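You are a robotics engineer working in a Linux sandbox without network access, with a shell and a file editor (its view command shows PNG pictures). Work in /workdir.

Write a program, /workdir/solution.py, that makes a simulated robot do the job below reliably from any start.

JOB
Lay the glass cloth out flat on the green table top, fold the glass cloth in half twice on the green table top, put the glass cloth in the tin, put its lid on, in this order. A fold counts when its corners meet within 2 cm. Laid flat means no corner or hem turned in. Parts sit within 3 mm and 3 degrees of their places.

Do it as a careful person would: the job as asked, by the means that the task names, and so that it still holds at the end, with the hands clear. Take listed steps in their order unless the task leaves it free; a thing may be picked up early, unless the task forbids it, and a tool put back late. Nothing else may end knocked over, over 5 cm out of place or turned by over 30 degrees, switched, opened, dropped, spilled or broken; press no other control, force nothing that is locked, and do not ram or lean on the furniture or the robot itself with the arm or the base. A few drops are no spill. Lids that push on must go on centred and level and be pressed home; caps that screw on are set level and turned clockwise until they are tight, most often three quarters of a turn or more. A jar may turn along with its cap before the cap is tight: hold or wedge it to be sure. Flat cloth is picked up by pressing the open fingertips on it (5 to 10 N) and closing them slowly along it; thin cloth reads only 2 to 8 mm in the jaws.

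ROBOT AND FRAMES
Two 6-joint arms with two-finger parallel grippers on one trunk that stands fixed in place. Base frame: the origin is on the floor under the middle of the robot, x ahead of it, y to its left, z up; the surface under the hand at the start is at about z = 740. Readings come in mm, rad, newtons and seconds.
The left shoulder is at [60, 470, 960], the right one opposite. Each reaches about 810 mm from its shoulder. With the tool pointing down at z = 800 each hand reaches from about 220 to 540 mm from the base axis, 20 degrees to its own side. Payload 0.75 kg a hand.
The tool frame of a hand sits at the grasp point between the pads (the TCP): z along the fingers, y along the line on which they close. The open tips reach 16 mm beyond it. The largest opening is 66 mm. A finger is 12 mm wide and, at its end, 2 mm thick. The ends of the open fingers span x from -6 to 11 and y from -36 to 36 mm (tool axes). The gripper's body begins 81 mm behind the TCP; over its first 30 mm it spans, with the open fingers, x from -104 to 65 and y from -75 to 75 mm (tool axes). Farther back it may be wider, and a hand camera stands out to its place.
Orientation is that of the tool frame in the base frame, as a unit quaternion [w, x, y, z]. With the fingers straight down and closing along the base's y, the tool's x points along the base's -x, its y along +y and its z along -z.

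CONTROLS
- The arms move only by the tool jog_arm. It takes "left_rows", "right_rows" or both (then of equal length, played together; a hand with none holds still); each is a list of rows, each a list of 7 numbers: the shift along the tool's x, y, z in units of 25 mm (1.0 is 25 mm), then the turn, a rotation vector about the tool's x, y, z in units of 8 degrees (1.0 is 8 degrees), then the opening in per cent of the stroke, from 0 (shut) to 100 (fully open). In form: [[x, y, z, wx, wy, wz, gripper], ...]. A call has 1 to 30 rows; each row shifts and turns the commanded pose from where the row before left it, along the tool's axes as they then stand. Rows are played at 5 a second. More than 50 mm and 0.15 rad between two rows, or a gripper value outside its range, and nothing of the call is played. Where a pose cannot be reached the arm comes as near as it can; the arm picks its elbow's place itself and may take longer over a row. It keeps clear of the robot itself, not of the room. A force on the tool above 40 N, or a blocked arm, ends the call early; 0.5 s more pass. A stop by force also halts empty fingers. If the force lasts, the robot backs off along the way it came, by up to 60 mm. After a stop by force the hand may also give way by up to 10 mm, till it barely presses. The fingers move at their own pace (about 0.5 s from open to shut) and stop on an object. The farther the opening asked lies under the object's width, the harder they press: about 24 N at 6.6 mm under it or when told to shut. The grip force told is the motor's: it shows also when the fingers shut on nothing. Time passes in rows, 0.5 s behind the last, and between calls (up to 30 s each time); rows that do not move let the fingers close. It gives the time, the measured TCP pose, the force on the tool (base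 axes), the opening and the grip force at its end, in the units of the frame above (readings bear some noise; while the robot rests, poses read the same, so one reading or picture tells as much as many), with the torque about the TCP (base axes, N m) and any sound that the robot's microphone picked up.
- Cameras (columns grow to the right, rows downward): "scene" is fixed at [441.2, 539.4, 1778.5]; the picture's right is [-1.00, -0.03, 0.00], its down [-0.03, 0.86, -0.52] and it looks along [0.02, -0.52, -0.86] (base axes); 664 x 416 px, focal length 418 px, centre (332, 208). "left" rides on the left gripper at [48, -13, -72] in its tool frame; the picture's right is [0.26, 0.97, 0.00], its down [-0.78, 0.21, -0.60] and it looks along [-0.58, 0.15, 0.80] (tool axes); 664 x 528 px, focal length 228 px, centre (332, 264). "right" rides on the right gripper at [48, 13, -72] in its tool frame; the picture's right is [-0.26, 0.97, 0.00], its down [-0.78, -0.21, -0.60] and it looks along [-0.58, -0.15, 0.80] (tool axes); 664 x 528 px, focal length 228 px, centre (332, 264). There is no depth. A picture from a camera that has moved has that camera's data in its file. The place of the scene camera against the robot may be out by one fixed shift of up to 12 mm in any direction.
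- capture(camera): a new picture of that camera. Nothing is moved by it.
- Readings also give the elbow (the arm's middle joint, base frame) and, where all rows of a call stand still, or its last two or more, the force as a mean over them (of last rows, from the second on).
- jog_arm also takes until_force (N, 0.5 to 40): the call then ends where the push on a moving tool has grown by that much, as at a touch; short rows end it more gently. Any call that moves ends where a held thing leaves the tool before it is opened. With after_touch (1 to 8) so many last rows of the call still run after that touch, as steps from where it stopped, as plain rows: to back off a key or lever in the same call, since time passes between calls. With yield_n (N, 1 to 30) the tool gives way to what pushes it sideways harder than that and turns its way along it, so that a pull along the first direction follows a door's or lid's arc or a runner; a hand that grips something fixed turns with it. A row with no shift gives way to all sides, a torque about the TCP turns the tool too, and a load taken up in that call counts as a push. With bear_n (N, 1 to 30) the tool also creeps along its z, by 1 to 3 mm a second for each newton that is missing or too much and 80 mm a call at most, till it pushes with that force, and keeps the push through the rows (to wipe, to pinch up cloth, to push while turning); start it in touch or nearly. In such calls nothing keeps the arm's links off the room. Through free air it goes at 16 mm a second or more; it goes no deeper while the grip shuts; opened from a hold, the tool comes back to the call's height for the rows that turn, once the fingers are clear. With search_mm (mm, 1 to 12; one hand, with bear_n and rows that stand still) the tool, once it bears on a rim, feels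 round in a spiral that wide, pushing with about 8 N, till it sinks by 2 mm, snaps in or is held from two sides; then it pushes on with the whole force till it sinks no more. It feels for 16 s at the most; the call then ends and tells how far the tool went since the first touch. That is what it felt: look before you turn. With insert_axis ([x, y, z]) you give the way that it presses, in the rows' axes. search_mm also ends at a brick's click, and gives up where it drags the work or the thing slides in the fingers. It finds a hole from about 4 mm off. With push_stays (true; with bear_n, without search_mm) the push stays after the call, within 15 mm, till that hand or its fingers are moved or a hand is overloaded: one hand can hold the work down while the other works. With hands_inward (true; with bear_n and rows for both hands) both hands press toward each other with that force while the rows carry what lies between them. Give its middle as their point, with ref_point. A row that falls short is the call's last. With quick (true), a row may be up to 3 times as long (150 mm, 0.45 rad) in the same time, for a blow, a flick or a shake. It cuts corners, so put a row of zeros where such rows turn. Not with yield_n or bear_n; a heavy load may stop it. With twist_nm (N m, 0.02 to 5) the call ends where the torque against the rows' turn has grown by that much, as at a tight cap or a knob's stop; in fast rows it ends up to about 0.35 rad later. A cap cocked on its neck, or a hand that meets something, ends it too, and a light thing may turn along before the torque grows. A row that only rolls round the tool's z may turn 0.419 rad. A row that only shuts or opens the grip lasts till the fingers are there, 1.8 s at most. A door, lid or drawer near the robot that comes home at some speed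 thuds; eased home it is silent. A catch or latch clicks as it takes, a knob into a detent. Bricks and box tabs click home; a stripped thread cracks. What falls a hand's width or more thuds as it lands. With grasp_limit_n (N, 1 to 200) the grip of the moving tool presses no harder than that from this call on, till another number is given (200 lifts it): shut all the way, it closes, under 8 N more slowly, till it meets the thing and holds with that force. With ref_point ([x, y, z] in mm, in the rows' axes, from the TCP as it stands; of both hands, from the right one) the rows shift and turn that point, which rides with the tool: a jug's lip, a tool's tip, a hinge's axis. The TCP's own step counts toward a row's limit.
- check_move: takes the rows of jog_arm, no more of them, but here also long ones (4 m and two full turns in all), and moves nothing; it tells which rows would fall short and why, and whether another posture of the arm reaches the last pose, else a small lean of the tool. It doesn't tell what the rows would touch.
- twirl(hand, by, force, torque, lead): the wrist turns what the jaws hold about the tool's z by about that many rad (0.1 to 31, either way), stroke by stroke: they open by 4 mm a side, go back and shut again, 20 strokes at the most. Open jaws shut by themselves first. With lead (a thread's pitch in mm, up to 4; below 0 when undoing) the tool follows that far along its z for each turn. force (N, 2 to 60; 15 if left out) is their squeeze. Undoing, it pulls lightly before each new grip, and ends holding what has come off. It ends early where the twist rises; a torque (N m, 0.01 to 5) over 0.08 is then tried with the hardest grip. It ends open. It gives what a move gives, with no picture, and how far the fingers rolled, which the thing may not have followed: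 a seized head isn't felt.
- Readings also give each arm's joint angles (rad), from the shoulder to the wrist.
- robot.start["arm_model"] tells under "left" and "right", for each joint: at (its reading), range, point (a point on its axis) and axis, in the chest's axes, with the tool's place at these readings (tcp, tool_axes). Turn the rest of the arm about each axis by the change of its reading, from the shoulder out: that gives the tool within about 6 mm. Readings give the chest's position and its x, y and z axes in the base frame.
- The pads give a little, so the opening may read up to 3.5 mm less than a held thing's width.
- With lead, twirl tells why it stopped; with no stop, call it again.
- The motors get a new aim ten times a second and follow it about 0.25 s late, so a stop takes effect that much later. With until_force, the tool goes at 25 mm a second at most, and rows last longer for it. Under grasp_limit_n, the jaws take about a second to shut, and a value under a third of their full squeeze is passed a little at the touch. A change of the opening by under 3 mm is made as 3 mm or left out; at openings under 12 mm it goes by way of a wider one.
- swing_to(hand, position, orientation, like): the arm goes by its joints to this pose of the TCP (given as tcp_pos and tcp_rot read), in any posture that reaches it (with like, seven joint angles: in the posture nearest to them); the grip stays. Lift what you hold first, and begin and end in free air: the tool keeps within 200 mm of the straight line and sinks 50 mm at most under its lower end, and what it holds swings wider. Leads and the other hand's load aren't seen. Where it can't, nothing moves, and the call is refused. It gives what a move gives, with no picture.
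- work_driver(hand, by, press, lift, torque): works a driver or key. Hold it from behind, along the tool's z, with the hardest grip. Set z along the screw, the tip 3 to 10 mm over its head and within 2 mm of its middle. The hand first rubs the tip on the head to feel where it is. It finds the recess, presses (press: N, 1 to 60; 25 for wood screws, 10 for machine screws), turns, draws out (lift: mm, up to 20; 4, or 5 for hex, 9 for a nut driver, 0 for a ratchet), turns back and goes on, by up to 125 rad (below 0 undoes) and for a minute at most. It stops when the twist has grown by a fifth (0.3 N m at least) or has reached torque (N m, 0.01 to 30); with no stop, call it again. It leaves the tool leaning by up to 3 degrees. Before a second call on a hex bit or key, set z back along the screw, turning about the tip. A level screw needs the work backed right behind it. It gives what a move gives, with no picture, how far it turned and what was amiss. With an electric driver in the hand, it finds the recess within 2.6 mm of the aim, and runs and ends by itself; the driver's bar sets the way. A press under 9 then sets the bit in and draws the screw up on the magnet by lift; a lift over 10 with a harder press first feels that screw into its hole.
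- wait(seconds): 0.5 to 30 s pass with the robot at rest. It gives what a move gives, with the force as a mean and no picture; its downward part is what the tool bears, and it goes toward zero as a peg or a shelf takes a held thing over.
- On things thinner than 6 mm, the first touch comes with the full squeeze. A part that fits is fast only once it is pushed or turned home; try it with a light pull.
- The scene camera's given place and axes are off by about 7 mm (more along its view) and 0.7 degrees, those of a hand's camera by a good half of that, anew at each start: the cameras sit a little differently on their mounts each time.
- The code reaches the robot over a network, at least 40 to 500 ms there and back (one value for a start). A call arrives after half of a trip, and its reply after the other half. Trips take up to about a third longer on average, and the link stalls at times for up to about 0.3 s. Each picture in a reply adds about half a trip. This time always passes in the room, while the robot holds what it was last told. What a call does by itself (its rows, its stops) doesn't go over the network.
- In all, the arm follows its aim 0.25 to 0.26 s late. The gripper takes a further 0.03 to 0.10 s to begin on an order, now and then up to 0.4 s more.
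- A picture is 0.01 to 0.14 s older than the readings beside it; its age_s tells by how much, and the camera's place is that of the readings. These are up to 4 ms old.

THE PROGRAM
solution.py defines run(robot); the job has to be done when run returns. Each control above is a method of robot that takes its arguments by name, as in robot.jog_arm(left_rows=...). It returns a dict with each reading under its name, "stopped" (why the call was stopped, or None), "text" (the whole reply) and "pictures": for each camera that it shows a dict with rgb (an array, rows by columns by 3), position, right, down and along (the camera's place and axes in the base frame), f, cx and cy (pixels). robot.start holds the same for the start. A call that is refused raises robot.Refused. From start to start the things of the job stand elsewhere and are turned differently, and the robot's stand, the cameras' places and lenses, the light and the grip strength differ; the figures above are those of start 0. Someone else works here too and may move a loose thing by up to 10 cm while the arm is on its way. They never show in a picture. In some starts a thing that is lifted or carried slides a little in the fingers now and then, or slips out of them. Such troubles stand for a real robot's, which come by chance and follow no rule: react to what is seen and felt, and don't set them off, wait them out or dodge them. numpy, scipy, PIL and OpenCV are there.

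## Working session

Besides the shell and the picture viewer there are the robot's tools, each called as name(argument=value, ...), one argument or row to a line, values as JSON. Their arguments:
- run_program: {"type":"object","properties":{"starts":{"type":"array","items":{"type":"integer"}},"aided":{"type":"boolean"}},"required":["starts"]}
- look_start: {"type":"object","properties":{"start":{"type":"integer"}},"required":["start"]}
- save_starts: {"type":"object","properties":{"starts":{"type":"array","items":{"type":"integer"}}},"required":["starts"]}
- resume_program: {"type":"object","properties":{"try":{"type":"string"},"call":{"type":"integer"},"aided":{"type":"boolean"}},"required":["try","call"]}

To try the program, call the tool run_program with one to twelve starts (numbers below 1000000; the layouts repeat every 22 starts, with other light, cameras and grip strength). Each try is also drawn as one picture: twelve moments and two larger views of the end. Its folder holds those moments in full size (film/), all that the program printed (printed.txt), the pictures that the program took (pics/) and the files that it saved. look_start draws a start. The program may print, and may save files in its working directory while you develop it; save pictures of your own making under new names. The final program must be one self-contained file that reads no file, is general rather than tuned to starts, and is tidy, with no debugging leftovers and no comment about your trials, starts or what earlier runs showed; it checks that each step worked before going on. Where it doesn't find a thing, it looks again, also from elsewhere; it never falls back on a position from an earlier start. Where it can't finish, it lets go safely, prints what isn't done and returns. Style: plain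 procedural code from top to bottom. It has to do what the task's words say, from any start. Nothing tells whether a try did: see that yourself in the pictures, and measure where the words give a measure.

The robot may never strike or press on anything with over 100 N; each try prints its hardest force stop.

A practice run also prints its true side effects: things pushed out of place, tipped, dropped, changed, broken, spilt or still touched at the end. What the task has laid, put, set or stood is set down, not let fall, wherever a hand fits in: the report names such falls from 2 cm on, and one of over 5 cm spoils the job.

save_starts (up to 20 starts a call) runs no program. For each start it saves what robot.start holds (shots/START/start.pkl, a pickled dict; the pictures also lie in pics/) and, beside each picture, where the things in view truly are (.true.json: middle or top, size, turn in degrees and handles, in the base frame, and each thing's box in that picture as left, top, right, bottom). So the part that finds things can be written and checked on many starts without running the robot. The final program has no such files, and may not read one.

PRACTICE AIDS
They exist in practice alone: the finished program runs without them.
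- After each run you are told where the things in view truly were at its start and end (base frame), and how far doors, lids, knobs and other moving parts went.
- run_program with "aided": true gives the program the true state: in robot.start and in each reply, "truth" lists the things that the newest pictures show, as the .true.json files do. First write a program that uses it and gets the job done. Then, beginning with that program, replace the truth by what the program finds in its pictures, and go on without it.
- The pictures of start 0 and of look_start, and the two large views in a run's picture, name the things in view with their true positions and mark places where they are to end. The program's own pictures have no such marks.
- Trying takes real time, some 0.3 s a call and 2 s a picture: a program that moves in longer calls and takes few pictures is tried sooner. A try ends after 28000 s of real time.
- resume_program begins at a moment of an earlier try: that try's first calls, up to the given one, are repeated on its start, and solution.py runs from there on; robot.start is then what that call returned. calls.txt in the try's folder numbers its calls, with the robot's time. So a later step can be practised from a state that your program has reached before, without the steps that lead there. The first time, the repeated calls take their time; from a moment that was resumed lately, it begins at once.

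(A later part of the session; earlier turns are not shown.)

```bash
cd /workdir; ls; ls dev dev/parts; wc -l dev/parts/*
```

```text
cnt
dev
pics
runs
shots
solution.py
start0
view
dev:
build.sh
c1.py
c2.py
c3.py
c4.py
c5.py
c6.py
cp.py
dbg.py
dl.py
e1.py
e2.py
e3.py
e4.py
ears.py
ed.py
f2.py
fake.py
lg.sh
lib0.py
m.py
mv.py
off.py
parts
parts_v1
parts_v10
parts_v2
parts_v3
parts_v4
parts_v5
parts_v6
parts_v7
parts_v8
parts_v9
pin.py
pp.py
rel.py
rounds.py
sol.py
summ.py
sv.py
t1.py
t10.py
t11.py
t12.py
t2.py
t3.py
t4.py
t9.py
tc.py
v1.py
x1.py
x10.py
x11.py
x12.py
x13.py
x14.py
x15.py
x16.py
x17.py
x18.py
x19.py
x2.py
x20.py
x3.py
x4.py
x5.py
x6.py
x7.py
x8.py
x9.py

dev/parts:
p1.py
p2.py
p3.py
p4.py
p5.py
p6.py
p7.py
p9.py
  406 dev/parts/p1.py
  243 dev/parts/p2.py
  113 dev/parts/p3.py
  168 dev/parts/p4.py
  549 dev/parts/p5.py
  139 dev/parts/p6.py
  184 dev/parts/p7.py
   81 dev/parts/p9.py
 1883 total
```

```bash
cd /workdir; cat dev/parts/p1*
```

```text
"""Lay the glass cloth flat, fold it twice, put it in the tin and put the lid on.

Lengths are in mm and angles in degrees; places are in the base frame. The pose
of a hand is the point between its fingertips together with the tool's axes.
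"""
import cv2
import numpy as np
from scipy.ndimage import gaussian_filter1d, map_coordinates
from scipy.optimize import least_squares
from scipy.spatial.transform import Rotation

HANDS = ("left", "right")
SIDE = {"left": 1.0, "right": -1.0}
OTHER = {"left": "right", "right": "left"}
UP = np.array([0.0, 0.0, 1.0])

# The arms and their grippers.
UPPER_ARM, FOREARM, WRIST_TO_TCP = 305.9, 300.0, 200.0
STROKE = 66.0
TIP = np.array([4.0, 0.0, 16.0])
GRIPPER_HULL = np.array([[x, s * y, z] for s in (1, -1) for x, y, z in (
    (56, 27, -64), (68, 27, -80), (20, 75, -81), (-20, 75, -81),
    (-104, 25, -81), (-132, 25, -105), (18, 45, -40), (-18, 45, -40))], float)
FINGER_HULL = np.array([[4, y, z] for y in (-16, 16) for z in (16, -24)], float)
GRIPPER_BALLS = np.array([
    (0, 0, -5, 20), (0, 22, -50, 20), (0, -22, -50, 20), (58, 0, -76, 32), (-50, 0, -118, 20),
    (-102, 0, -116, 33), (0, 0, -130, 38), (0, 0, -165, 40), (0, 0, -200, 45),
    *((0, y, -95, 22) for y in (-60, -30, 0, 30, 60))], float)
BALL_RADII = np.r_[GRIPPER_BALLS[:, 3], np.full(5, 48.0)]
STAND_FRONT, STAND_TOP = 184.0, 865.0

# The things of the job.
TABLE = 740.0
CLOTH, STRIPE = 346.0, 8.0
TIN_HALF, TIN_RIM = 112.7, 790.0
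LID_HALF, LID_PLATE, KNOB_TOP, KNOB_WIDTH = 114.0, 751.0, 774.0, 24.0

state = {}


class Unfinished(Exception):
    """A step of the job cannot be done."""


# ---------------------------------------------------------------- geometry

def unit(v):
    return np.asarray(v, float) / (np.linalg.norm(v, axis=-1, keepdims=True) + 1e-9)


def dot(a, b):
    return (a * b).sum(axis=-1)


def distance(a, b):
    return np.linalg.norm(np.subtract(a, b), axis=-1)


def at(xy, z):
    return np.array([xy[0], xy[1], z], float)


def direction(angle):
    return np.array([np.cos(np.radians(angle)), np.sin(np.radians(angle))])


def bearing(v):
    return np.degrees(np.arctan2(v[1], v[0]))


def wrapped(angle, period=360.0):
    return (angle + period / 2) % period - period / 2


def about_z(angle):
    return Rotation.from_euler("z", angle, degrees=True).as_matrix()


def tool_axes(heading, tilt=0.0, roll=0.0):
    """Fingers down, leaning by tilt toward heading and closing across it; roll leans them sideways."""
    angles = np.stack(np.broadcast_arrays(heading, roll, np.negative(tilt)), axis=-1)
    return Rotation.from_euler("ZXY", angles, degrees=True).as_matrix() @ np.diag([-1.0, 1.0, -1.0])


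def heading_of(axes):
    return bearing(axes[:, 1]) - 90


def angle_between(axes, other):
    return np.degrees(np.arccos(np.clip(((axes * other).sum(axis=(-1, -2)) - 1) / 2, -1, 1)))


# ---------------------------------------------------------------- arm model

def azimuth(hand, place):
    return bearing(np.asarray(place)[:2] - state["shoulder"][hand][:2])


def joint_lines(hand, tcp, axes):
    """Axis and a point on it for each of the six joints, from the shoulder out."""
    shoulder, fingers = state["shoulder"][hand], axes[..., 2]
    wrist = tcp - WRIST_TO_TCP * fingers
    arm = wrist - shoulder
    out, span = unit(arm * [1, 1, 0]), np.linalg.norm(arm, axis=-1)
    cosine = (span ** 2 + UPPER_ARM ** 2 - FOREARM ** 2) / (2 * span * UPPER_ARM)
    rise = (np.arctan2(arm[..., 2], dot(arm, out)) + np.arccos(np.minimum(cosine, 1.0)))[..., None]
    elbow = shoulder + UPPER_ARM * (np.cos(rise) * out + np.sin(rise) * UP)
    forearm, across = unit(wrist - elbow), np.cross(UP, out)
    return [(UP, shoulder), (across, shoulder), (across, elbow), (forearm, wrist),
            (unit(np.cross(forearm, fingers)), wrist), (fingers, wrist)]


def wrist_roll(hand, tip, axes):
    bend = joint_lines(hand, tip - axes @ TIP, axes)[4][0]
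    return np.degrees(np.arctan2(dot(bend, axes[..., 0]), dot(bend, axes[..., 1])))


def within_reach(hand, tip, axes, margin=0.0):
    lines = joint_lines(hand, tip - axes @ TIP, axes)
    (_, shoulder), (across, _), (_, elbow), (forearm, wrist), (bend, _), (fingers, _) = lines
    return ((distance(wrist, shoulder) < 586 - margin) & (elbow[..., 2] > shoulder[2] + 60)
            & (dot(forearm, fingers) > -0.5) & (dot(forearm, fingers) < 0.975)
            & (dot(bend, across) > 0.25) & (np.abs(wrist_roll(hand, tip, axes)) < 150))


def misalignment(lines, offsets):
    """Rigid motion of the tool that results from offsets of the joint readings."""
    turn, shift = np.eye(3), np.zeros(3)
    for (axis, point), offset in list(zip(lines, offsets))[::-1]:
        step = cv2.Rodrigues(np.radians(offset) * axis)[0]
        turn, shift = step @ turn, step @ (shift - point) + point
    return turn, shift


def read_pose(hand):
    w, x, y, z = state["readings"][hand + "_tcp_rot"]
    return (np.array(state["readings"][hand + "_tcp_pos"], float),
            Rotation.from_quat([x, y, z, w]).as_matrix())


def corrected(hand, tcp, axes):
    turn, shift = misalignment(joint_lines(hand, tcp, axes), state["offsets"][hand])
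    return turn @ (tcp + axes @ TIP) + shift, turn @ axes


def pose_of(hand):
    """Where the fingertips truly are."""
    return corrected(hand, *read_pose(hand))


def aim_of(hand):
    """Where the fingertips were last sent."""
    return corrected(hand, *state["aim"][hand])


def as_read(hand, tip, axes):
    """The readings at which the fingertips truly have this pose."""
    tcp, read = tip - axes @ TIP, axes
    for _ in range(4):
        turn, shift = misalignment(joint_lines(hand, tcp, read), state["offsets"][hand])
        tcp, read = turn.T @ (tip - axes @ TIP - shift), turn.T @ axes
    return tcp, read


def turn_between(hand, start, end):
    """The turn from one pose to another (in tool axes) that does not pass the wrist's stop."""
    turn = Rotation.from_matrix(start[1].T @ end[1]).as_rotvec()
    (base, roll), (last_base, last_roll) = (
        (azimuth(hand, tip), wrapped(heading_of(axes) - azimuth(hand, tip)))
        for tip, axes in (start[:2], end[:2]))
    swing = wrapped(last_base - base) + last_roll - roll
    if abs(swing) > 100 and swing * (start[1] @ turn)[2] < 0:
        turn -= 2 * np.pi * unit(turn)
    return turn


def on_gripper(tip, axes, points):
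    """Where points given in the tool's frame are."""
    return tip + (points - TIP) @ np.swapaxes(axes, -1, -2)


def clear_of_things(tip, axes):
    """Whether the gripper stays off the table, the stand and the tin's walls."""
    body, fingers = on_gripper(tip, axes, GRIPPER_HULL), on_gripper(tip, axes, FINGER_HULL)
    blocked = (body[..., 2] < TABLE + 20) | (body[..., 0] < STAND_FRONT) & (body[..., 2] < STAND_TOP)
    blocked = blocked.any(axis=-1)
    for points, inside in ((body, 0), (fingers, TIN_HALF - 12)) if "tin" in state else ():
        off_centre = square_distance(points[..., :2], state["tin"])
        blocked |= ((off_centre > inside) & (off_centre < TIN_HALF + 12)
                    & (points[..., 2] < TIN_RIM + 10)).any(axis=-1)
    return ~blocked


def square_distance(points, place):
    """Half the side of the square about place (x, y, yaw) on which each point lies."""
    return np.abs((points - place[:2]) @ about_z(place[2])[:2, :2]).max(axis=-1)


def least_tilt(hand, tip, heading, low=0, high=45, margin=0.0):
    """The most upright tilt with which the hand gets there, or None."""
    for tilt in range(low, high + 1, 3):
        axes = tool_axes(heading, tilt)
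        if within_reach(hand, tip, axes, margin):
            return tilt if clear_of_things(tip, axes) else None
    return None


def arm_balls(hand, tip, axes):
    """The centres of balls with BALL_RADII that cover the gripper and the forearm."""
    (_, elbow), (_, wrist) = joint_lines(hand, tip - axes @ TIP, axes)[2:4]
    return np.concatenate([on_gripper(tip, axes, GRIPPER_BALLS[:, :3]),
                           np.linspace(wrist, elbow, 6, axis=-2)[..., 1:, :]], axis=-2)


def gap_between(one, other):
    """The free space between two arms given as balls; one may be a stack of them."""
    return (distance(one[..., None, :], other) - BALL_RADII[:, None] - BALL_RADII).min(axis=(-1, -2))


def postures(hand, tip, candidates, costs, margin=0.0):
    """Those of the candidate axes with which a hand can be at tip and their costs, cheapest first."""
    usable = within_reach(hand, tip, candidates, margin) & clear_of_things(tip, candidates)
    order = np.flatnonzero(usable & np.isfinite(costs))
    order = order[np.argsort(costs[order])][:500]
    return candidates[order], costs[order]


def keep_apart(tips, ways):
    """The cheapest postures in which the hands don't touch, as (axes by hand, cost), or None."""
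    if not all(len(costs) for _, costs in ways.values()):
        return None
    if len(ways) == 1:
        (hand, (candidates, costs)), = ways.items()
        return {hand: candidates[0]}, costs[0]
    (left, left_costs), (right, right_costs) = ways["left"], ways["right"]
    left_balls = arm_balls("left", tips["left"], left)
    best, least = None, np.inf
    for axes, cost, balls in zip(right, right_costs, arm_balls("right", tips["right"], right)):
        count = np.searchsorted(left_costs, least - cost)
        if count == 0:
            break
        gaps = gap_between(left_balls[:count], balls)
        totals = np.where(gaps > 20, cost + left_costs[:count] + 1.5 * np.maximum(40 - gaps, 0), np.inf)
        if totals.min() < least:
            best, least = {"left": left[np.argmin(totals)], "right": axes}, totals.min()
    return best and (best, least)


# ---------------------------------------------------------------- moving

def grip_width(hand):
    return state["readings"][hand + "_grip_width"]


def follow(paths, speed=240.0, rest=0, **options):
    """Take hands through their waypoints (tip, axes, opening); None keeps a value.

    The hands' paths have equally many waypoints and are played together.
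    Returns False if the motion was stopped early.
    """
    rows = {hand: [] for hand in paths}
    for waypoints in zip(*paths.values()):
        legs, count = {}, 1
        for hand, (tip, axes, opening) in zip(paths, waypoints):
            last_tip, last_axes = aim_of(hand)
            goal = as_read(hand, last_tip if tip is None else np.asarray(tip, float),
                           last_axes if axes is None else axes)
            start = state["aim"][hand]
            shift = goal[0] - start[0]
            turn = turn_between(hand, start, goal)
            count = max(count, int(np.linalg.norm(shift) / (speed / 5)) + 1,
                        int(np.degrees(np.linalg.norm(turn)) / 8.4) + 1)
            legs[hand] = (start[1], shift, turn)
            state["aim"][hand] = goal
            if opening is not None:
                state["opening"][hand] = min(100.0, 100.0 * opening / STROKE)
        for hand, (axes, shift, turn) in legs.items():
            for _ in range(count):
                row = [*(axes.T @ shift / count / 25), *(np.degrees(turn) / count / 8)]
                rows[hand].append([float(v) for v in row + [state["opening"][hand]]])
                axes = axes @ cv2.Rodrigues(turn / count)[0]
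    for hand in rows:
        rows[hand] += [[0.0] * 6 + [float(state["opening"][hand])]] * rest
    arrived = True
    for first in range(0, len(next(iter(rows.values()))), 30):
        batch = {hand + "_rows": rows[hand][first:first + 30] for hand in rows}
        reply = state["readings"] = state["robot"].jog_arm(**batch, **options)
        arrived = not reply["stopped"] and "out of reach" not in reply["text"]
        if not arrived:
            break
    if not arrived or any(distance(read_pose(hand)[0], state["aim"][hand][0]) > 45 for hand in paths):
        note("LOST", reply["stopped"], [(h, read_pose(h)[0], state["aim"][h][0]) for h in paths], [l for l in reply["text"].split("\n") if not l.startswith(("left_", "right_", "chest", "time", "truth"))][:3])  #D
        lose_aim(paths)
        arrived = False
    trace(paths)  #D
    return arrived


def lose_aim(hands):
    """After a motion that ended early, all that is known of the hands' aims is where they are."""
    for hand in hands:
        state["aim"][hand] = read_pose(hand)
        state["adrift"].add(hand)


def regain_aim(hand):
    """Send a hand in free air to its aim outright, so that later steps start from a known pose."""
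    tcp, axes = state["aim"][hand]
    try:
        state["readings"] = state["robot"].swing_to(
            hand=hand, position=tcp.tolist(), like=[*state["readings"][hand + "_joint angles"][:-1], 0.0],
            orientation=np.roll(Rotation.from_matrix(axes).as_quat(), 1).tolist())
        state["adrift"].discard(hand)
    except state["robot"].Refused as refusal:
        note("REFUSED", refusal)  #D
        lose_aim([hand])


def move(goals, speed=240.0, rest=0, **options):
    return follow({hand: [goal] for hand, goal in goals.items()}, speed, rest, **options)


def set_grip(hands, opening):
    """Open or shut the fingers; if a stop halts them on the way, they are told again."""
    return any(move({hand: (None, None, opening) for hand in hands}, rest=2) for _ in range(3))


def come_down(hand, tip, axes, tolerance):
    """Lower a hand onto a pose in free air, which friction and weight hold it off.

    Each descent comes the same way and allows for what the last one missed by.
    """
    aim, aside = tip + 5 * UP, at(8 * direction(azimuth(hand, tip) + 90), 0)
    for _ in range(5):
        follow({hand: [(aim + aside + 30 * UP, axes, None), (aim + 14 * UP, None, None), (aim, None, None)]},
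               speed=80, rest=2)
        miss = tip - pose_of(hand)[0]
        note("came down", miss)  #D
        if np.linalg.norm(miss * [1, 1, 0.5]) < tolerance:
            return
        aim = aim + np.clip(miss, -12, 12)


def parking(hand):
    """A pose back over the stand, out of the scene camera's view of the table."""
    return np.array([150.0, SIDE[hand] * 200, 930.0]), tool_axes(-SIDE[hand] * 70), STROKE


def drawn_in(hand, tip, axes):
    """The tip, or if the arm can't stretch so far, a point that much nearer the shoulder."""
    inward = at(unit(state["shoulder"][hand][:2] - tip[:2]), 0)
    return next((tip + step * inward for step in range(0, 90, 10)
                 if within_reach(hand, tip + step * inward, axes)), tip)


def route(hand, start, goal, height):
    """Waypoints from one pose to another by way of that height."""
    far = distance(goal[0][:2], start[0][:2]) > 60
    rise, over = (drawn_in(hand, at(tip, max(tip[2], height)), axes) if far else tip
                  for tip, axes in (start[:2], goal[:2]))
    return [(rise, start[1], None), (over, *goal[1:]), goal]


def crowding(stages, height):
    """How badly the arms get in each other's way if they go to these goals in turn."""
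    poses, total = {hand: aim_of(hand) for hand in HANDS}, 0.0
    for goals in stages:
        paths = {hand: route(hand, poses[hand], goals[hand], height) for hand in goals}
        for leg in range(3):
            ends = dict(poses, **{hand: paths[hand][leg][:2] for hand in goals})
            for share in np.linspace(0.125, 1, 8):
                balls = []
                for hand in HANDS:
                    (tip, axes), end = poses[hand], ends[hand][0]
                    turn = cv2.Rodrigues(share * turn_between(hand, poses[hand], ends[hand]))[0]
                    balls.append(arm_balls(hand, tip + share * (end - tip), axes @ turn))
                total += max(14 - gap_between(*balls), 0)
            poses = ends
    return total


def travel(goals, height=880.0):
    """Go to poses (tip, axes, opening), one hand after the other if they would meet."""
    choices = [[goals]]
    for hand in goals:
        other = OTHER[hand]
        in_turn = [{hand: goals[hand]}] + ([{other: goals[other]}] if other in goals else [])
        choices += [in_turn, [{other: parking(other)}] + in_turn]
    if crowding(choices[0], height) > 0:
        choices.sort(key=lambda stages: crowding(stages, height) + 3 * len(stages))
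        note("crowded", [(len(s), crowding(s, height)) for s in choices])  #D
    for stage in choices[0]:
        if not any(follow({hand: route(hand, aim_of(hand), goal, height + extra)
                           for hand, goal in stage.items()}) for extra in (0, 30)):
            for hand in stage:
                if aim_of(hand)[0][2] > TABLE + 130 and state["opening"][hand] > 0:
                    state["aim"][hand] = as_read(hand, *parking(hand)[:2])
                    regain_aim(hand)
            return False
        for hand in state["adrift"] & set(stage):
            regain_aim(hand)
    return True


def park(hands):
    return travel({hand: parking(hand) for hand in hands}, height=920.0)
```

```bash
cd /workdir; cat dev/parts/p2.py dev/parts/p3.py
```

```text
# ---------------------------------------------------------------- pictures

def colour_classes(shot):
    """Sort the pixels into green table, blue tinware and white or red cloth."""
    smooth = cv2.GaussianBlur(shot["rgb"].astype(np.float32), (0, 0), 0.7)
    log = np.log(smooth + 6)
    green = log[..., 1] - (log[..., 0] + log[..., 2]) / 2
    blue = log[..., 2] - log[..., 0]
    table = (green > 0.14) & (smooth[..., 1] > 70)
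    if shot["camera"] not in state["table colour"] or table.mean() > 0.2:
        state["table colour"][shot["camera"]] = [
            np.median(channel[table]) for channel in (green, blue, smooth[..., 1])]
    green0, blue0, light = state["table colour"][shot["camera"]]
    shot["smooth"], shot["light"] = smooth, light
    shot["green"] = (green > green0 - 0.11) & (smooth[..., 1] > 0.2 * light)
    shot["blue"] = ~shot["green"] & (blue > blue0 + 0.14) & (smooth[..., 2] > 0.12 * light)
    shot["white"] = ~shot["green"] & (blue < blue0 + 0.06) & (smooth.max(axis=2) > 0.55 * light)
    red = log[..., 0] - log[..., 1]
    shot["red"] = np.clip(red - np.median(red[shot["white"]]) if shot["white"].any() else red, 0, 0.5)


def prepare(camera, picture):
    shot = {"camera": camera, "rgb": picture["rgb"], "f": picture["f"],
            "centre": np.array([picture["cx"], picture["cy"]], float),
            "position": np.array(picture["position"], float),
            "axes": np.array([picture[k] for k in ("right", "down", "along")], float).T}
    colour_classes(shot)
    if camera in HANDS:
        shot["tcp"], shot["tool"] = read_pose(camera)
        shot["lines"] = joint_lines(camera, shot["tcp"], shot["tool"])
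        if grip_width(camera) > 60:
            measure_mount(shot)
    return shot


def snap(camera):
    reply = state["robot"].capture(camera=camera)
    record(camera, reply)  #D
    return prepare(camera, reply["pictures"][camera])


def camera_pose(shot):
    """The calibrated place and axes of the camera that took the picture."""
    camera = shot["camera"]
    offsets = state["offsets"][camera]
    if camera == "scene":
        turn = cv2.Rodrigues(np.radians(offsets[3:]))[0]
        return shot["position"] + offsets[:3], turn @ shot["axes"]
    turn, shift = misalignment(shot["lines"], offsets)
    position = shot["position"] + shot["tool"] @ state["mount"][camera]
    return turn @ position + shift, turn @ shot["axes"]


def project(shot, points, camera=None):
    position, axes = camera or camera_pose(shot)
    seen = (points - position) @ axes
    return seen[..., :2] / np.maximum(seen[..., 2:], 1.0) * shot["f"] + shot["centre"]


def on_plane(shot, pixels, z):
    """Where the rays through these pixels meet the level plane at height z."""
    position, axes = camera_pose(shot)
    flat = (np.atleast_2d(pixels) - shot["centre"]) / shot["f"]
    rays = np.c_[flat, np.ones(len(flat))] @ axes.T
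    return position[:2] + rays[:, :2] * (z - position[2]) / np.minimum(rays[:, 2:], -0.05)


def measure_mount(shot):
    """Learn how the camera sits on its hand from the open fingertips in the picture."""
    hand = shot["camera"]
    half = grip_width(hand) / 2 + 0.5
    tips = shot["tcp"] + np.array([[8.6, half, 16.7], [8.6, -half, 16.7]]) @ shot["tool"].T

    def seen_with(mount):
        return project(shot, tips, (shot["position"] + shot["tool"] @ mount, shot["axes"]))

    nominal, found = seen_with(np.zeros(3)), []
    for pixel, opposite in zip(nominal, nominal[::-1]):
        left, top = (pixel - 32).astype(int)
        window = shot["smooth"][top:top + 65, left:left + 65].max(axis=2)
        dark, bright = np.percentile(window, [6, 65])
        if dark > 0.6 * bright:
            return
        rows, cols = np.nonzero(largest_blob(window < (dark + bright) / 2))
        end = np.argmax(0.6 * np.sign(opposite[0] - pixel[0]) * cols - rows)
        if min(cols[end], rows[end], 64 - cols[end]) < 3:
            return
        found.append([left + cols[end] + 0.5, top + rows[end] + 0.5])
    fit = least_squares(lambda mount: (seen_with(mount) - found).ravel(), np.zeros(3))
    if np.abs(fit.fun).max() < 2 and np.linalg.norm(fit.x) < 14:
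        state["mounts seen"][hand].append(fit.x)
        state["mount"][hand] = np.median(state["mounts seen"][hand], axis=0)


def largest_blob(mask):
    count, labels, stats, _ = cv2.connectedComponentsWithStats(mask.astype(np.uint8))
    return labels == 1 + np.argmax(stats[1:, 4]) if count > 1 else mask


def outlines(mask):
    found, _ = cv2.findContours(mask.astype(np.uint8), cv2.RETR_EXTERNAL, cv2.CHAIN_APPROX_NONE)
    return sorted((c[:, 0] for c in found), key=cv2.contourArea, reverse=True)


def viewpoint(hand, target, standoff, heading=None, low=0):
    """A pose from which the hand's camera sees the target clear of the fingers."""
    headings = [azimuth(hand, target)] if heading is None else [heading, azimuth(hand, target)]
    for heading in headings:
        for tilt in range(low, 66, 3):
            axes = tool_axes(heading, tilt)
            lens = target - standoff * axes @ unit([-0.085, 0.0, 1.0])
            tip = lens + axes @ (TIP - [48.0, 0.0, -72.0])
            if within_reach(hand, tip, axes):
                return tip, axes, STROKE
    raise Unfinished("a place is too far off to look at")


# ---------------------------------------------------------------- tin and lid

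def solid(kind, place, lift=0.0):
    """Corners of the tin or of the lid's plate, standing at place (x, y, yaw)."""
    if kind == "tin":
        quarter, levels = [(TIN_HALF - 4.5, TIN_HALF), (TIN_HALF, TIN_HALF - 4.5)], (TABLE, TIN_RIM)
    else:
        quarter, levels = [(LID_HALF, LID_HALF)], (LID_PLATE - 2, LID_PLATE + 0.5)
    corners = np.array([[sx * x, sy * y, z + lift] for x, y in quarter
                        for sx in (1, -1) for sy in (1, -1) for z in levels])
    return corners @ about_z(place[2]).T + at(place, 0)


def hull_distance(corners, pixels):
    """Signed distance of each pixel from the convex outline of the corners."""
    hull = corners[cv2.convexHull(corners.astype(np.float32), returnPoints=False)[:, 0]]
    sides = np.roll(hull, -1, axis=0) - hull
    normals = np.c_[sides[:, 1], -sides[:, 0]] / np.linalg.norm(sides, axis=1)[:, None]
    return (pixels @ normals.T - (normals * hull).sum(axis=1)).max(axis=1)


def blue_edge(shot, outline):
    """The parts of a blue blob's outline that border on the table, to a fraction of a pixel."""
    along = np.roll(outline, -4, axis=0) - np.roll(outline, 4, axis=0)
    normals = np.c_[-along[:, 1], along[:, 0]] / (np.linalg.norm(along, axis=1)[:, None] + 1e-9)
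    probes = outline[:, None] + np.arange(-3, 4.1, 0.5)[:, None] * normals[:, None]
    rows, cols = probes[..., 1], probes[..., 0]
    blueness = shot["smooth"][..., 2] - shot["smooth"][..., 1]
    profile = map_coordinates(blueness, [rows, cols], order=1, mode="nearest")
    inner, outer = profile[:, :2].mean(axis=1), profile[:, -2:].mean(axis=1)
    on_table = map_coordinates(shot["green"].astype(np.uint8), [rows[:, -1], cols[:, -1]], order=0)
    share = np.clip((profile - outer[:, None]) / (inner - outer + 1e-6)[:, None], 0, 1)
    edge = outline + (share.sum(axis=1) * 0.5 - 3.25)[:, None] * normals + 0.5
    return edge[(on_table > 0) & (inner - outer > 15)]


def blue_blobs(shot):
    """The outlines of all blue things in the picture, and their edges against the table."""
    blobs = [c for c in outlines(shot["blue"]) if cv2.contourArea(c) > 150]
    return blobs, np.vstack([np.zeros((0, 2))] + [blue_edge(shot, c) for c in blobs])


def shows_knob(shot, place):
    """Whether there is something dark where the knob of a lid at this place would be."""
    def brightness(radius, heights):
        probes = np.array([at(place[:2] + radius * direction(angle), z)
                           for angle in range(0, 360, 30) for z in heights])
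        return map_coordinates(shot["smooth"][..., 2], project(shot, probes).T[::-1] - 0.5, order=1)

    note("knob", shot["camera"], place, np.percentile(brightness(6, (756, 764, 772)), 30) / np.median(brightness(45, [751])))  #D
    return np.percentile(brightness(6, (756, 764, 772)), 30) < 0.8 * np.median(brightness(45, [751]))


def find(shot, kind, near=None, lift=0.0):
    """Fit the tin or the lid, raised by lift, to the picture. Returns (place, edge pixels) or None."""
    top = lift + (TIN_RIM if kind == "tin" else LID_PLATE)
    blobs, edges = blue_blobs(shot)
    best = None
    for blob in blobs[:4]:
        spread = on_plane(shot, blob, top).astype(np.float32)
        middle, size, yaw = cv2.minAreaRect(spread)
        starts = [np.array([*middle, yaw])] if 120 < max(size) < 400 else []
        if near is not None and np.median(square_distance(spread, near)) < 170:
            starts.append(np.array(near, float))
        for place in starts:
            for reach in (190, 165):
                edge = edges[square_distance(on_plane(shot, edges, top), place) < reach]
                if len(edge) < 60:
                    break
                edge = edge[::len(edge) // 150 + 1]
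                fit = least_squares(lambda p: hull_distance(project(shot, solid(kind, p, lift)), edge),
                                    place, loss="soft_l1", f_scale=0.5)
                place = fit.x
            else:
                scale = np.linalg.norm(camera_pose(shot)[0] - at(place, top)) / shot["f"]
                misfit = np.percentile(np.abs(fit.fun), 70) * scale
                local = (on_plane(shot, edge, top) - place[:2]) @ about_z(place[2])[:2, :2]
                sure = 0.1 < np.mean(np.abs(local[:, 0]) > np.abs(local[:, 1])) < 0.9
                if near is None:
                    likely = shows_knob(shot, place) == (kind == "lid")
                else:
                    likely = np.linalg.norm(place[:2] - near[:2]) < 150
                if sure and likely and misfit < 18 and (best is None or misfit < best[0]):
                    best = (misfit, place, edge[np.abs(fit.fun) * scale < 3 * misfit + 3])
    note("find", shot["camera"], kind, best and best[:2], best and len(best[2]))  #D
    return best and best[1:]


def calibrate():
    """Fit the scene camera's pose and the joints' offsets to all sightings of tin and lid.

    A sighting is a thing at rest with its edges in pictures from several cameras.
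    """
    sightings, cameras = state["sightings"], ("scene",) + HANDS
    spread = np.array([7, 7, 8, 0.45, 0.45, 0.45] + [1.5, 0.6, 0.6, 3.5, 2.5, 4.0] * 2)
    working = {}
    for hand in HANDS:
        tcp = at(state["shoulder"][hand][:2] + 500 * direction(-SIDE[hand] * 40), TABLE + 20)
        working[hand] = tcp, joint_lines(hand, tcp, tool_axes(0))

    def misfits(values):
        state["offsets"].update(zip(cameras, values[:18].reshape(3, 6)))
        terms = [0.3 * values[:18] / spread]
        for hand, (tcp, lines) in working.items():
            turn, shift = misalignment(lines, state["offsets"][hand])
            terms.append(0.3 * (turn @ tcp + shift - tcp) / 4.0)
        for sighting, place in zip(sightings, values[18:].reshape(-1, 3)):
            sighting["place"] = place
            for shot, edge in sighting["views"]:
                error = hull_distance(project(shot, solid(sighting["kind"], place)), edge)
                terms.append(error / (1 + error ** 2) ** 0.25 * np.sqrt(25 / len(edge)))
        return np.concatenate(terms)

    first = np.concatenate([state["offsets"][c] for c in cameras] + [s["place"] for s in sightings])
    fit = least_squares(misfits, first, max_nfev=25)
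    misfits(fit.x)
    note("calibrated", state["offsets"], state["mount"], [s["place"] for s in sightings], fit.cost)  #D


def find_table(shot):
    """The green top's extent: least and greatest x and y."""
    green = cv2.morphologyEx(shot["green"].astype(np.uint8), cv2.MORPH_OPEN, np.ones((5, 5)))
    rim = on_plane(shot, outlines(green)[0] + 0.5, TABLE)
    return np.percentile(rim, [3, 97], axis=0)


# ---------------------------------------------------------------- seeing the cloth

def table_view(shots, centre, half, cell, z=TABLE + 2):
    """A plan of the table about centre, each cell from the picture that sees it best.

    It holds the cloth's outline in steps of 1 mm, counter-clockwise, for each point
    of it whether bare table is seen beside it, and how red the cloth is in each cell.
    """
    steps = np.arange(-half, half + cell / 2, cell)
    grid = np.dstack(np.meshgrid(centre[0] + steps, centre[1] + steps, [z]))
    best, share, red = np.zeros((3,) + grid.shape[:2])
    picture = np.zeros(grid.shape, np.uint8)  #D
    for shot in shots:
        pixels = (project(shot, grid) - 0.5).astype(np.float32)
        tinware = cv2.morphologyEx(shot["blue"].astype(np.uint8), cv2.MORPH_OPEN, np.ones((7, 7)))
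        masks = shot["white"], shot["green"] | (tinware > 0)
        known = cv2.morphologyEx((masks[0] | masks[1]).astype(np.uint8), cv2.MORPH_OPEN, np.ones((3, 3)))
        white, green = (cv2.remap((mask * known).astype(np.float32), pixels, None, cv2.INTER_LINEAR)
                        for mask in masks)
        ray = camera_pose(shot)[0] - grid
        merit = (white + green > 0.8) * ray[..., 2] ** 2 / np.linalg.norm(ray, axis=2) ** 3
        picture[(merit > best) | (best == 0)] = cv2.remap(shot["rgb"], pixels, None, cv2.INTER_LINEAR)[(merit > best) | (best == 0)]  #D
        share = np.where(merit > best, white / (white + green + 1e-6), share)
        red = np.where(merit > best, cv2.remap(shot["red"], pixels, None, cv2.INTER_LINEAR), red)
        best = np.maximum(best, merit)
    on_top = np.all((grid[..., :2] > state["top"][0] + 4) & (grid[..., :2] < state["top"][1] + 3), axis=2)
    view = {"origin": grid[0, 0, :2], "cell": cell, "known": (best > 0) & on_top, "outline": None}
    view["rgb"] = picture  #D
    cloth = (view["known"] & (share > 0.5)).astype(np.uint8)
    bare = (view["known"] & (share <= 0.5)).astype(np.uint8)
    view["cloth"], view["red"] = cloth.astype(float), cloth * red
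    size = 2 * int(1 + 4 / cell) + 1
    cloth = cv2.morphologyEx(cloth, cv2.MORPH_CLOSE, np.ones((size, size))) & (1 - bare)
    blobs = outlines(cloth)
    if not blobs or cv2.contourArea(blobs[0]) * cell ** 2 < 400:
        return view
    ring = blobs[0][::-1]
    seen = cv2.dilate(bare, np.ones((size + 4, size + 4)))[ring[:, 1], ring[:, 0]]
    ring = gaussian_filter1d(view["origin"] + cell * ring, 0.8, axis=0, mode="wrap")
    arc = np.r_[0, np.cumsum(np.linalg.norm(np.diff(ring, axis=0), axis=1))]
    even = np.arange(0.0, arc[-1])
    view["outline"] = np.c_[np.interp(even, arc, ring[:, 0]), np.interp(even, arc, ring[:, 1])]
    view["seen"] = np.interp(even, arc, seen) > 0.5
    moments = cv2.moments(view["outline"].astype(np.float32))
    view["area"] = moments["m00"]
    view["centre"] = np.array([moments["m10"], moments["m01"]]) / moments["m00"]
    return view


def opening_angles(outline, span):
    """The inner angle at each point of an outline, between the points span mm either side."""
    ahead = np.roll(outline, -span, axis=0) - outline
    behind = np.roll(outline, span, axis=0) - outline
    angles = (bearing(behind.T) - bearing(ahead.T)) % 360
    return angles, bearing(ahead.T) + angles / 2


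def corners_of(view, widest=150):
    """The pointed places of the cloth's outline."""
    outline = view["outline"]
    if outline is None:
        return []
    fine, _ = opening_angles(outline, 14)
    middle, inward = opening_angles(outline, 30)
    coarse, _ = opening_angles(outline, 60)
    pointed = (fine + middle) / 2
    corners = []
    for index in np.argsort(pointed):
        if pointed[index] > widest:
            break
        around = np.arange(index - 22, index + 23) % len(outline)
        if pointed[index] <= pointed[around].min() and view["seen"][around[10:-10]].mean() > 0.8:
            corners.append({"place": outline[index], "inward": inward[index], "index": index,
                            "angles": np.array([fine[index], middle[index], coarse[index]])})
    return corners


def redness(view, starts, inward):
    """How red the cloth is, on average, along a line from each of the starts toward that bearing."""
    points = starts[:, None] + np.arange(6.0, 56.0)[:, None] * direction(inward)
    cells = ((points - view["origin"]) / view["cell"]).T[::-1]
    red, cloth = (map_coordinates(view[key], cells, order=1).sum(axis=0) for key in ("red", "cloth"))
    return red / np.maximum(cloth, 20)


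def rectangle(view, angle):
    """The corners of a rectangle of cloth whose far side lies toward about that bearing.

    They are the near left, near right, far right and far left one, each where two sides
    would meet. A corner tells how far the cloth falls short of it and how bent the side after it is.
    """
    outline = view["outline"]
    angle += wrapped(cv2.minAreaRect(outline.astype(np.float32))[2] - angle, 90)
    ends = [np.argmax(outline @ direction(angle + turn)) for turn in (135, 225, 315, 45)]
    lines, bends = [], []
    for first, last in zip(ends, np.roll(ends, -1)):
        side = np.roll(outline, -first, axis=0)[:(last - first) % len(outline)]
        if len(side) < 60:
            return None
        side = side[len(side) // 7:-(len(side) // 7)]
        normal = np.linalg.svd(side - side.mean(axis=0), full_matrices=False)[2][1]
        lines.append(np.r_[normal, side.mean(axis=0) @ normal])
        bends.append(np.abs(side @ normal - lines[-1][2]).max())
    meeting = np.stack([np.roll(lines, 1, axis=0), lines], axis=1)
    if np.abs(np.linalg.det(meeting[..., :2])).min() < 0.7:
        return None
    places = np.linalg.solve(meeting[..., :2], meeting[..., 2:])[..., 0]
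    ahead = np.roll(places, -1, axis=0) - places
    inward = unit(ahead) - np.roll(unit(ahead), 1, axis=0)
    return [{"place": place, "inward": bearing(way), "side": np.linalg.norm(side), "bend": bend,
             "missing": -cv2.pointPolygonTest(outline.astype(np.float32), place.tolist(), True)}
            for place, way, side, bend in zip(places, inward, ahead, bends)]
```

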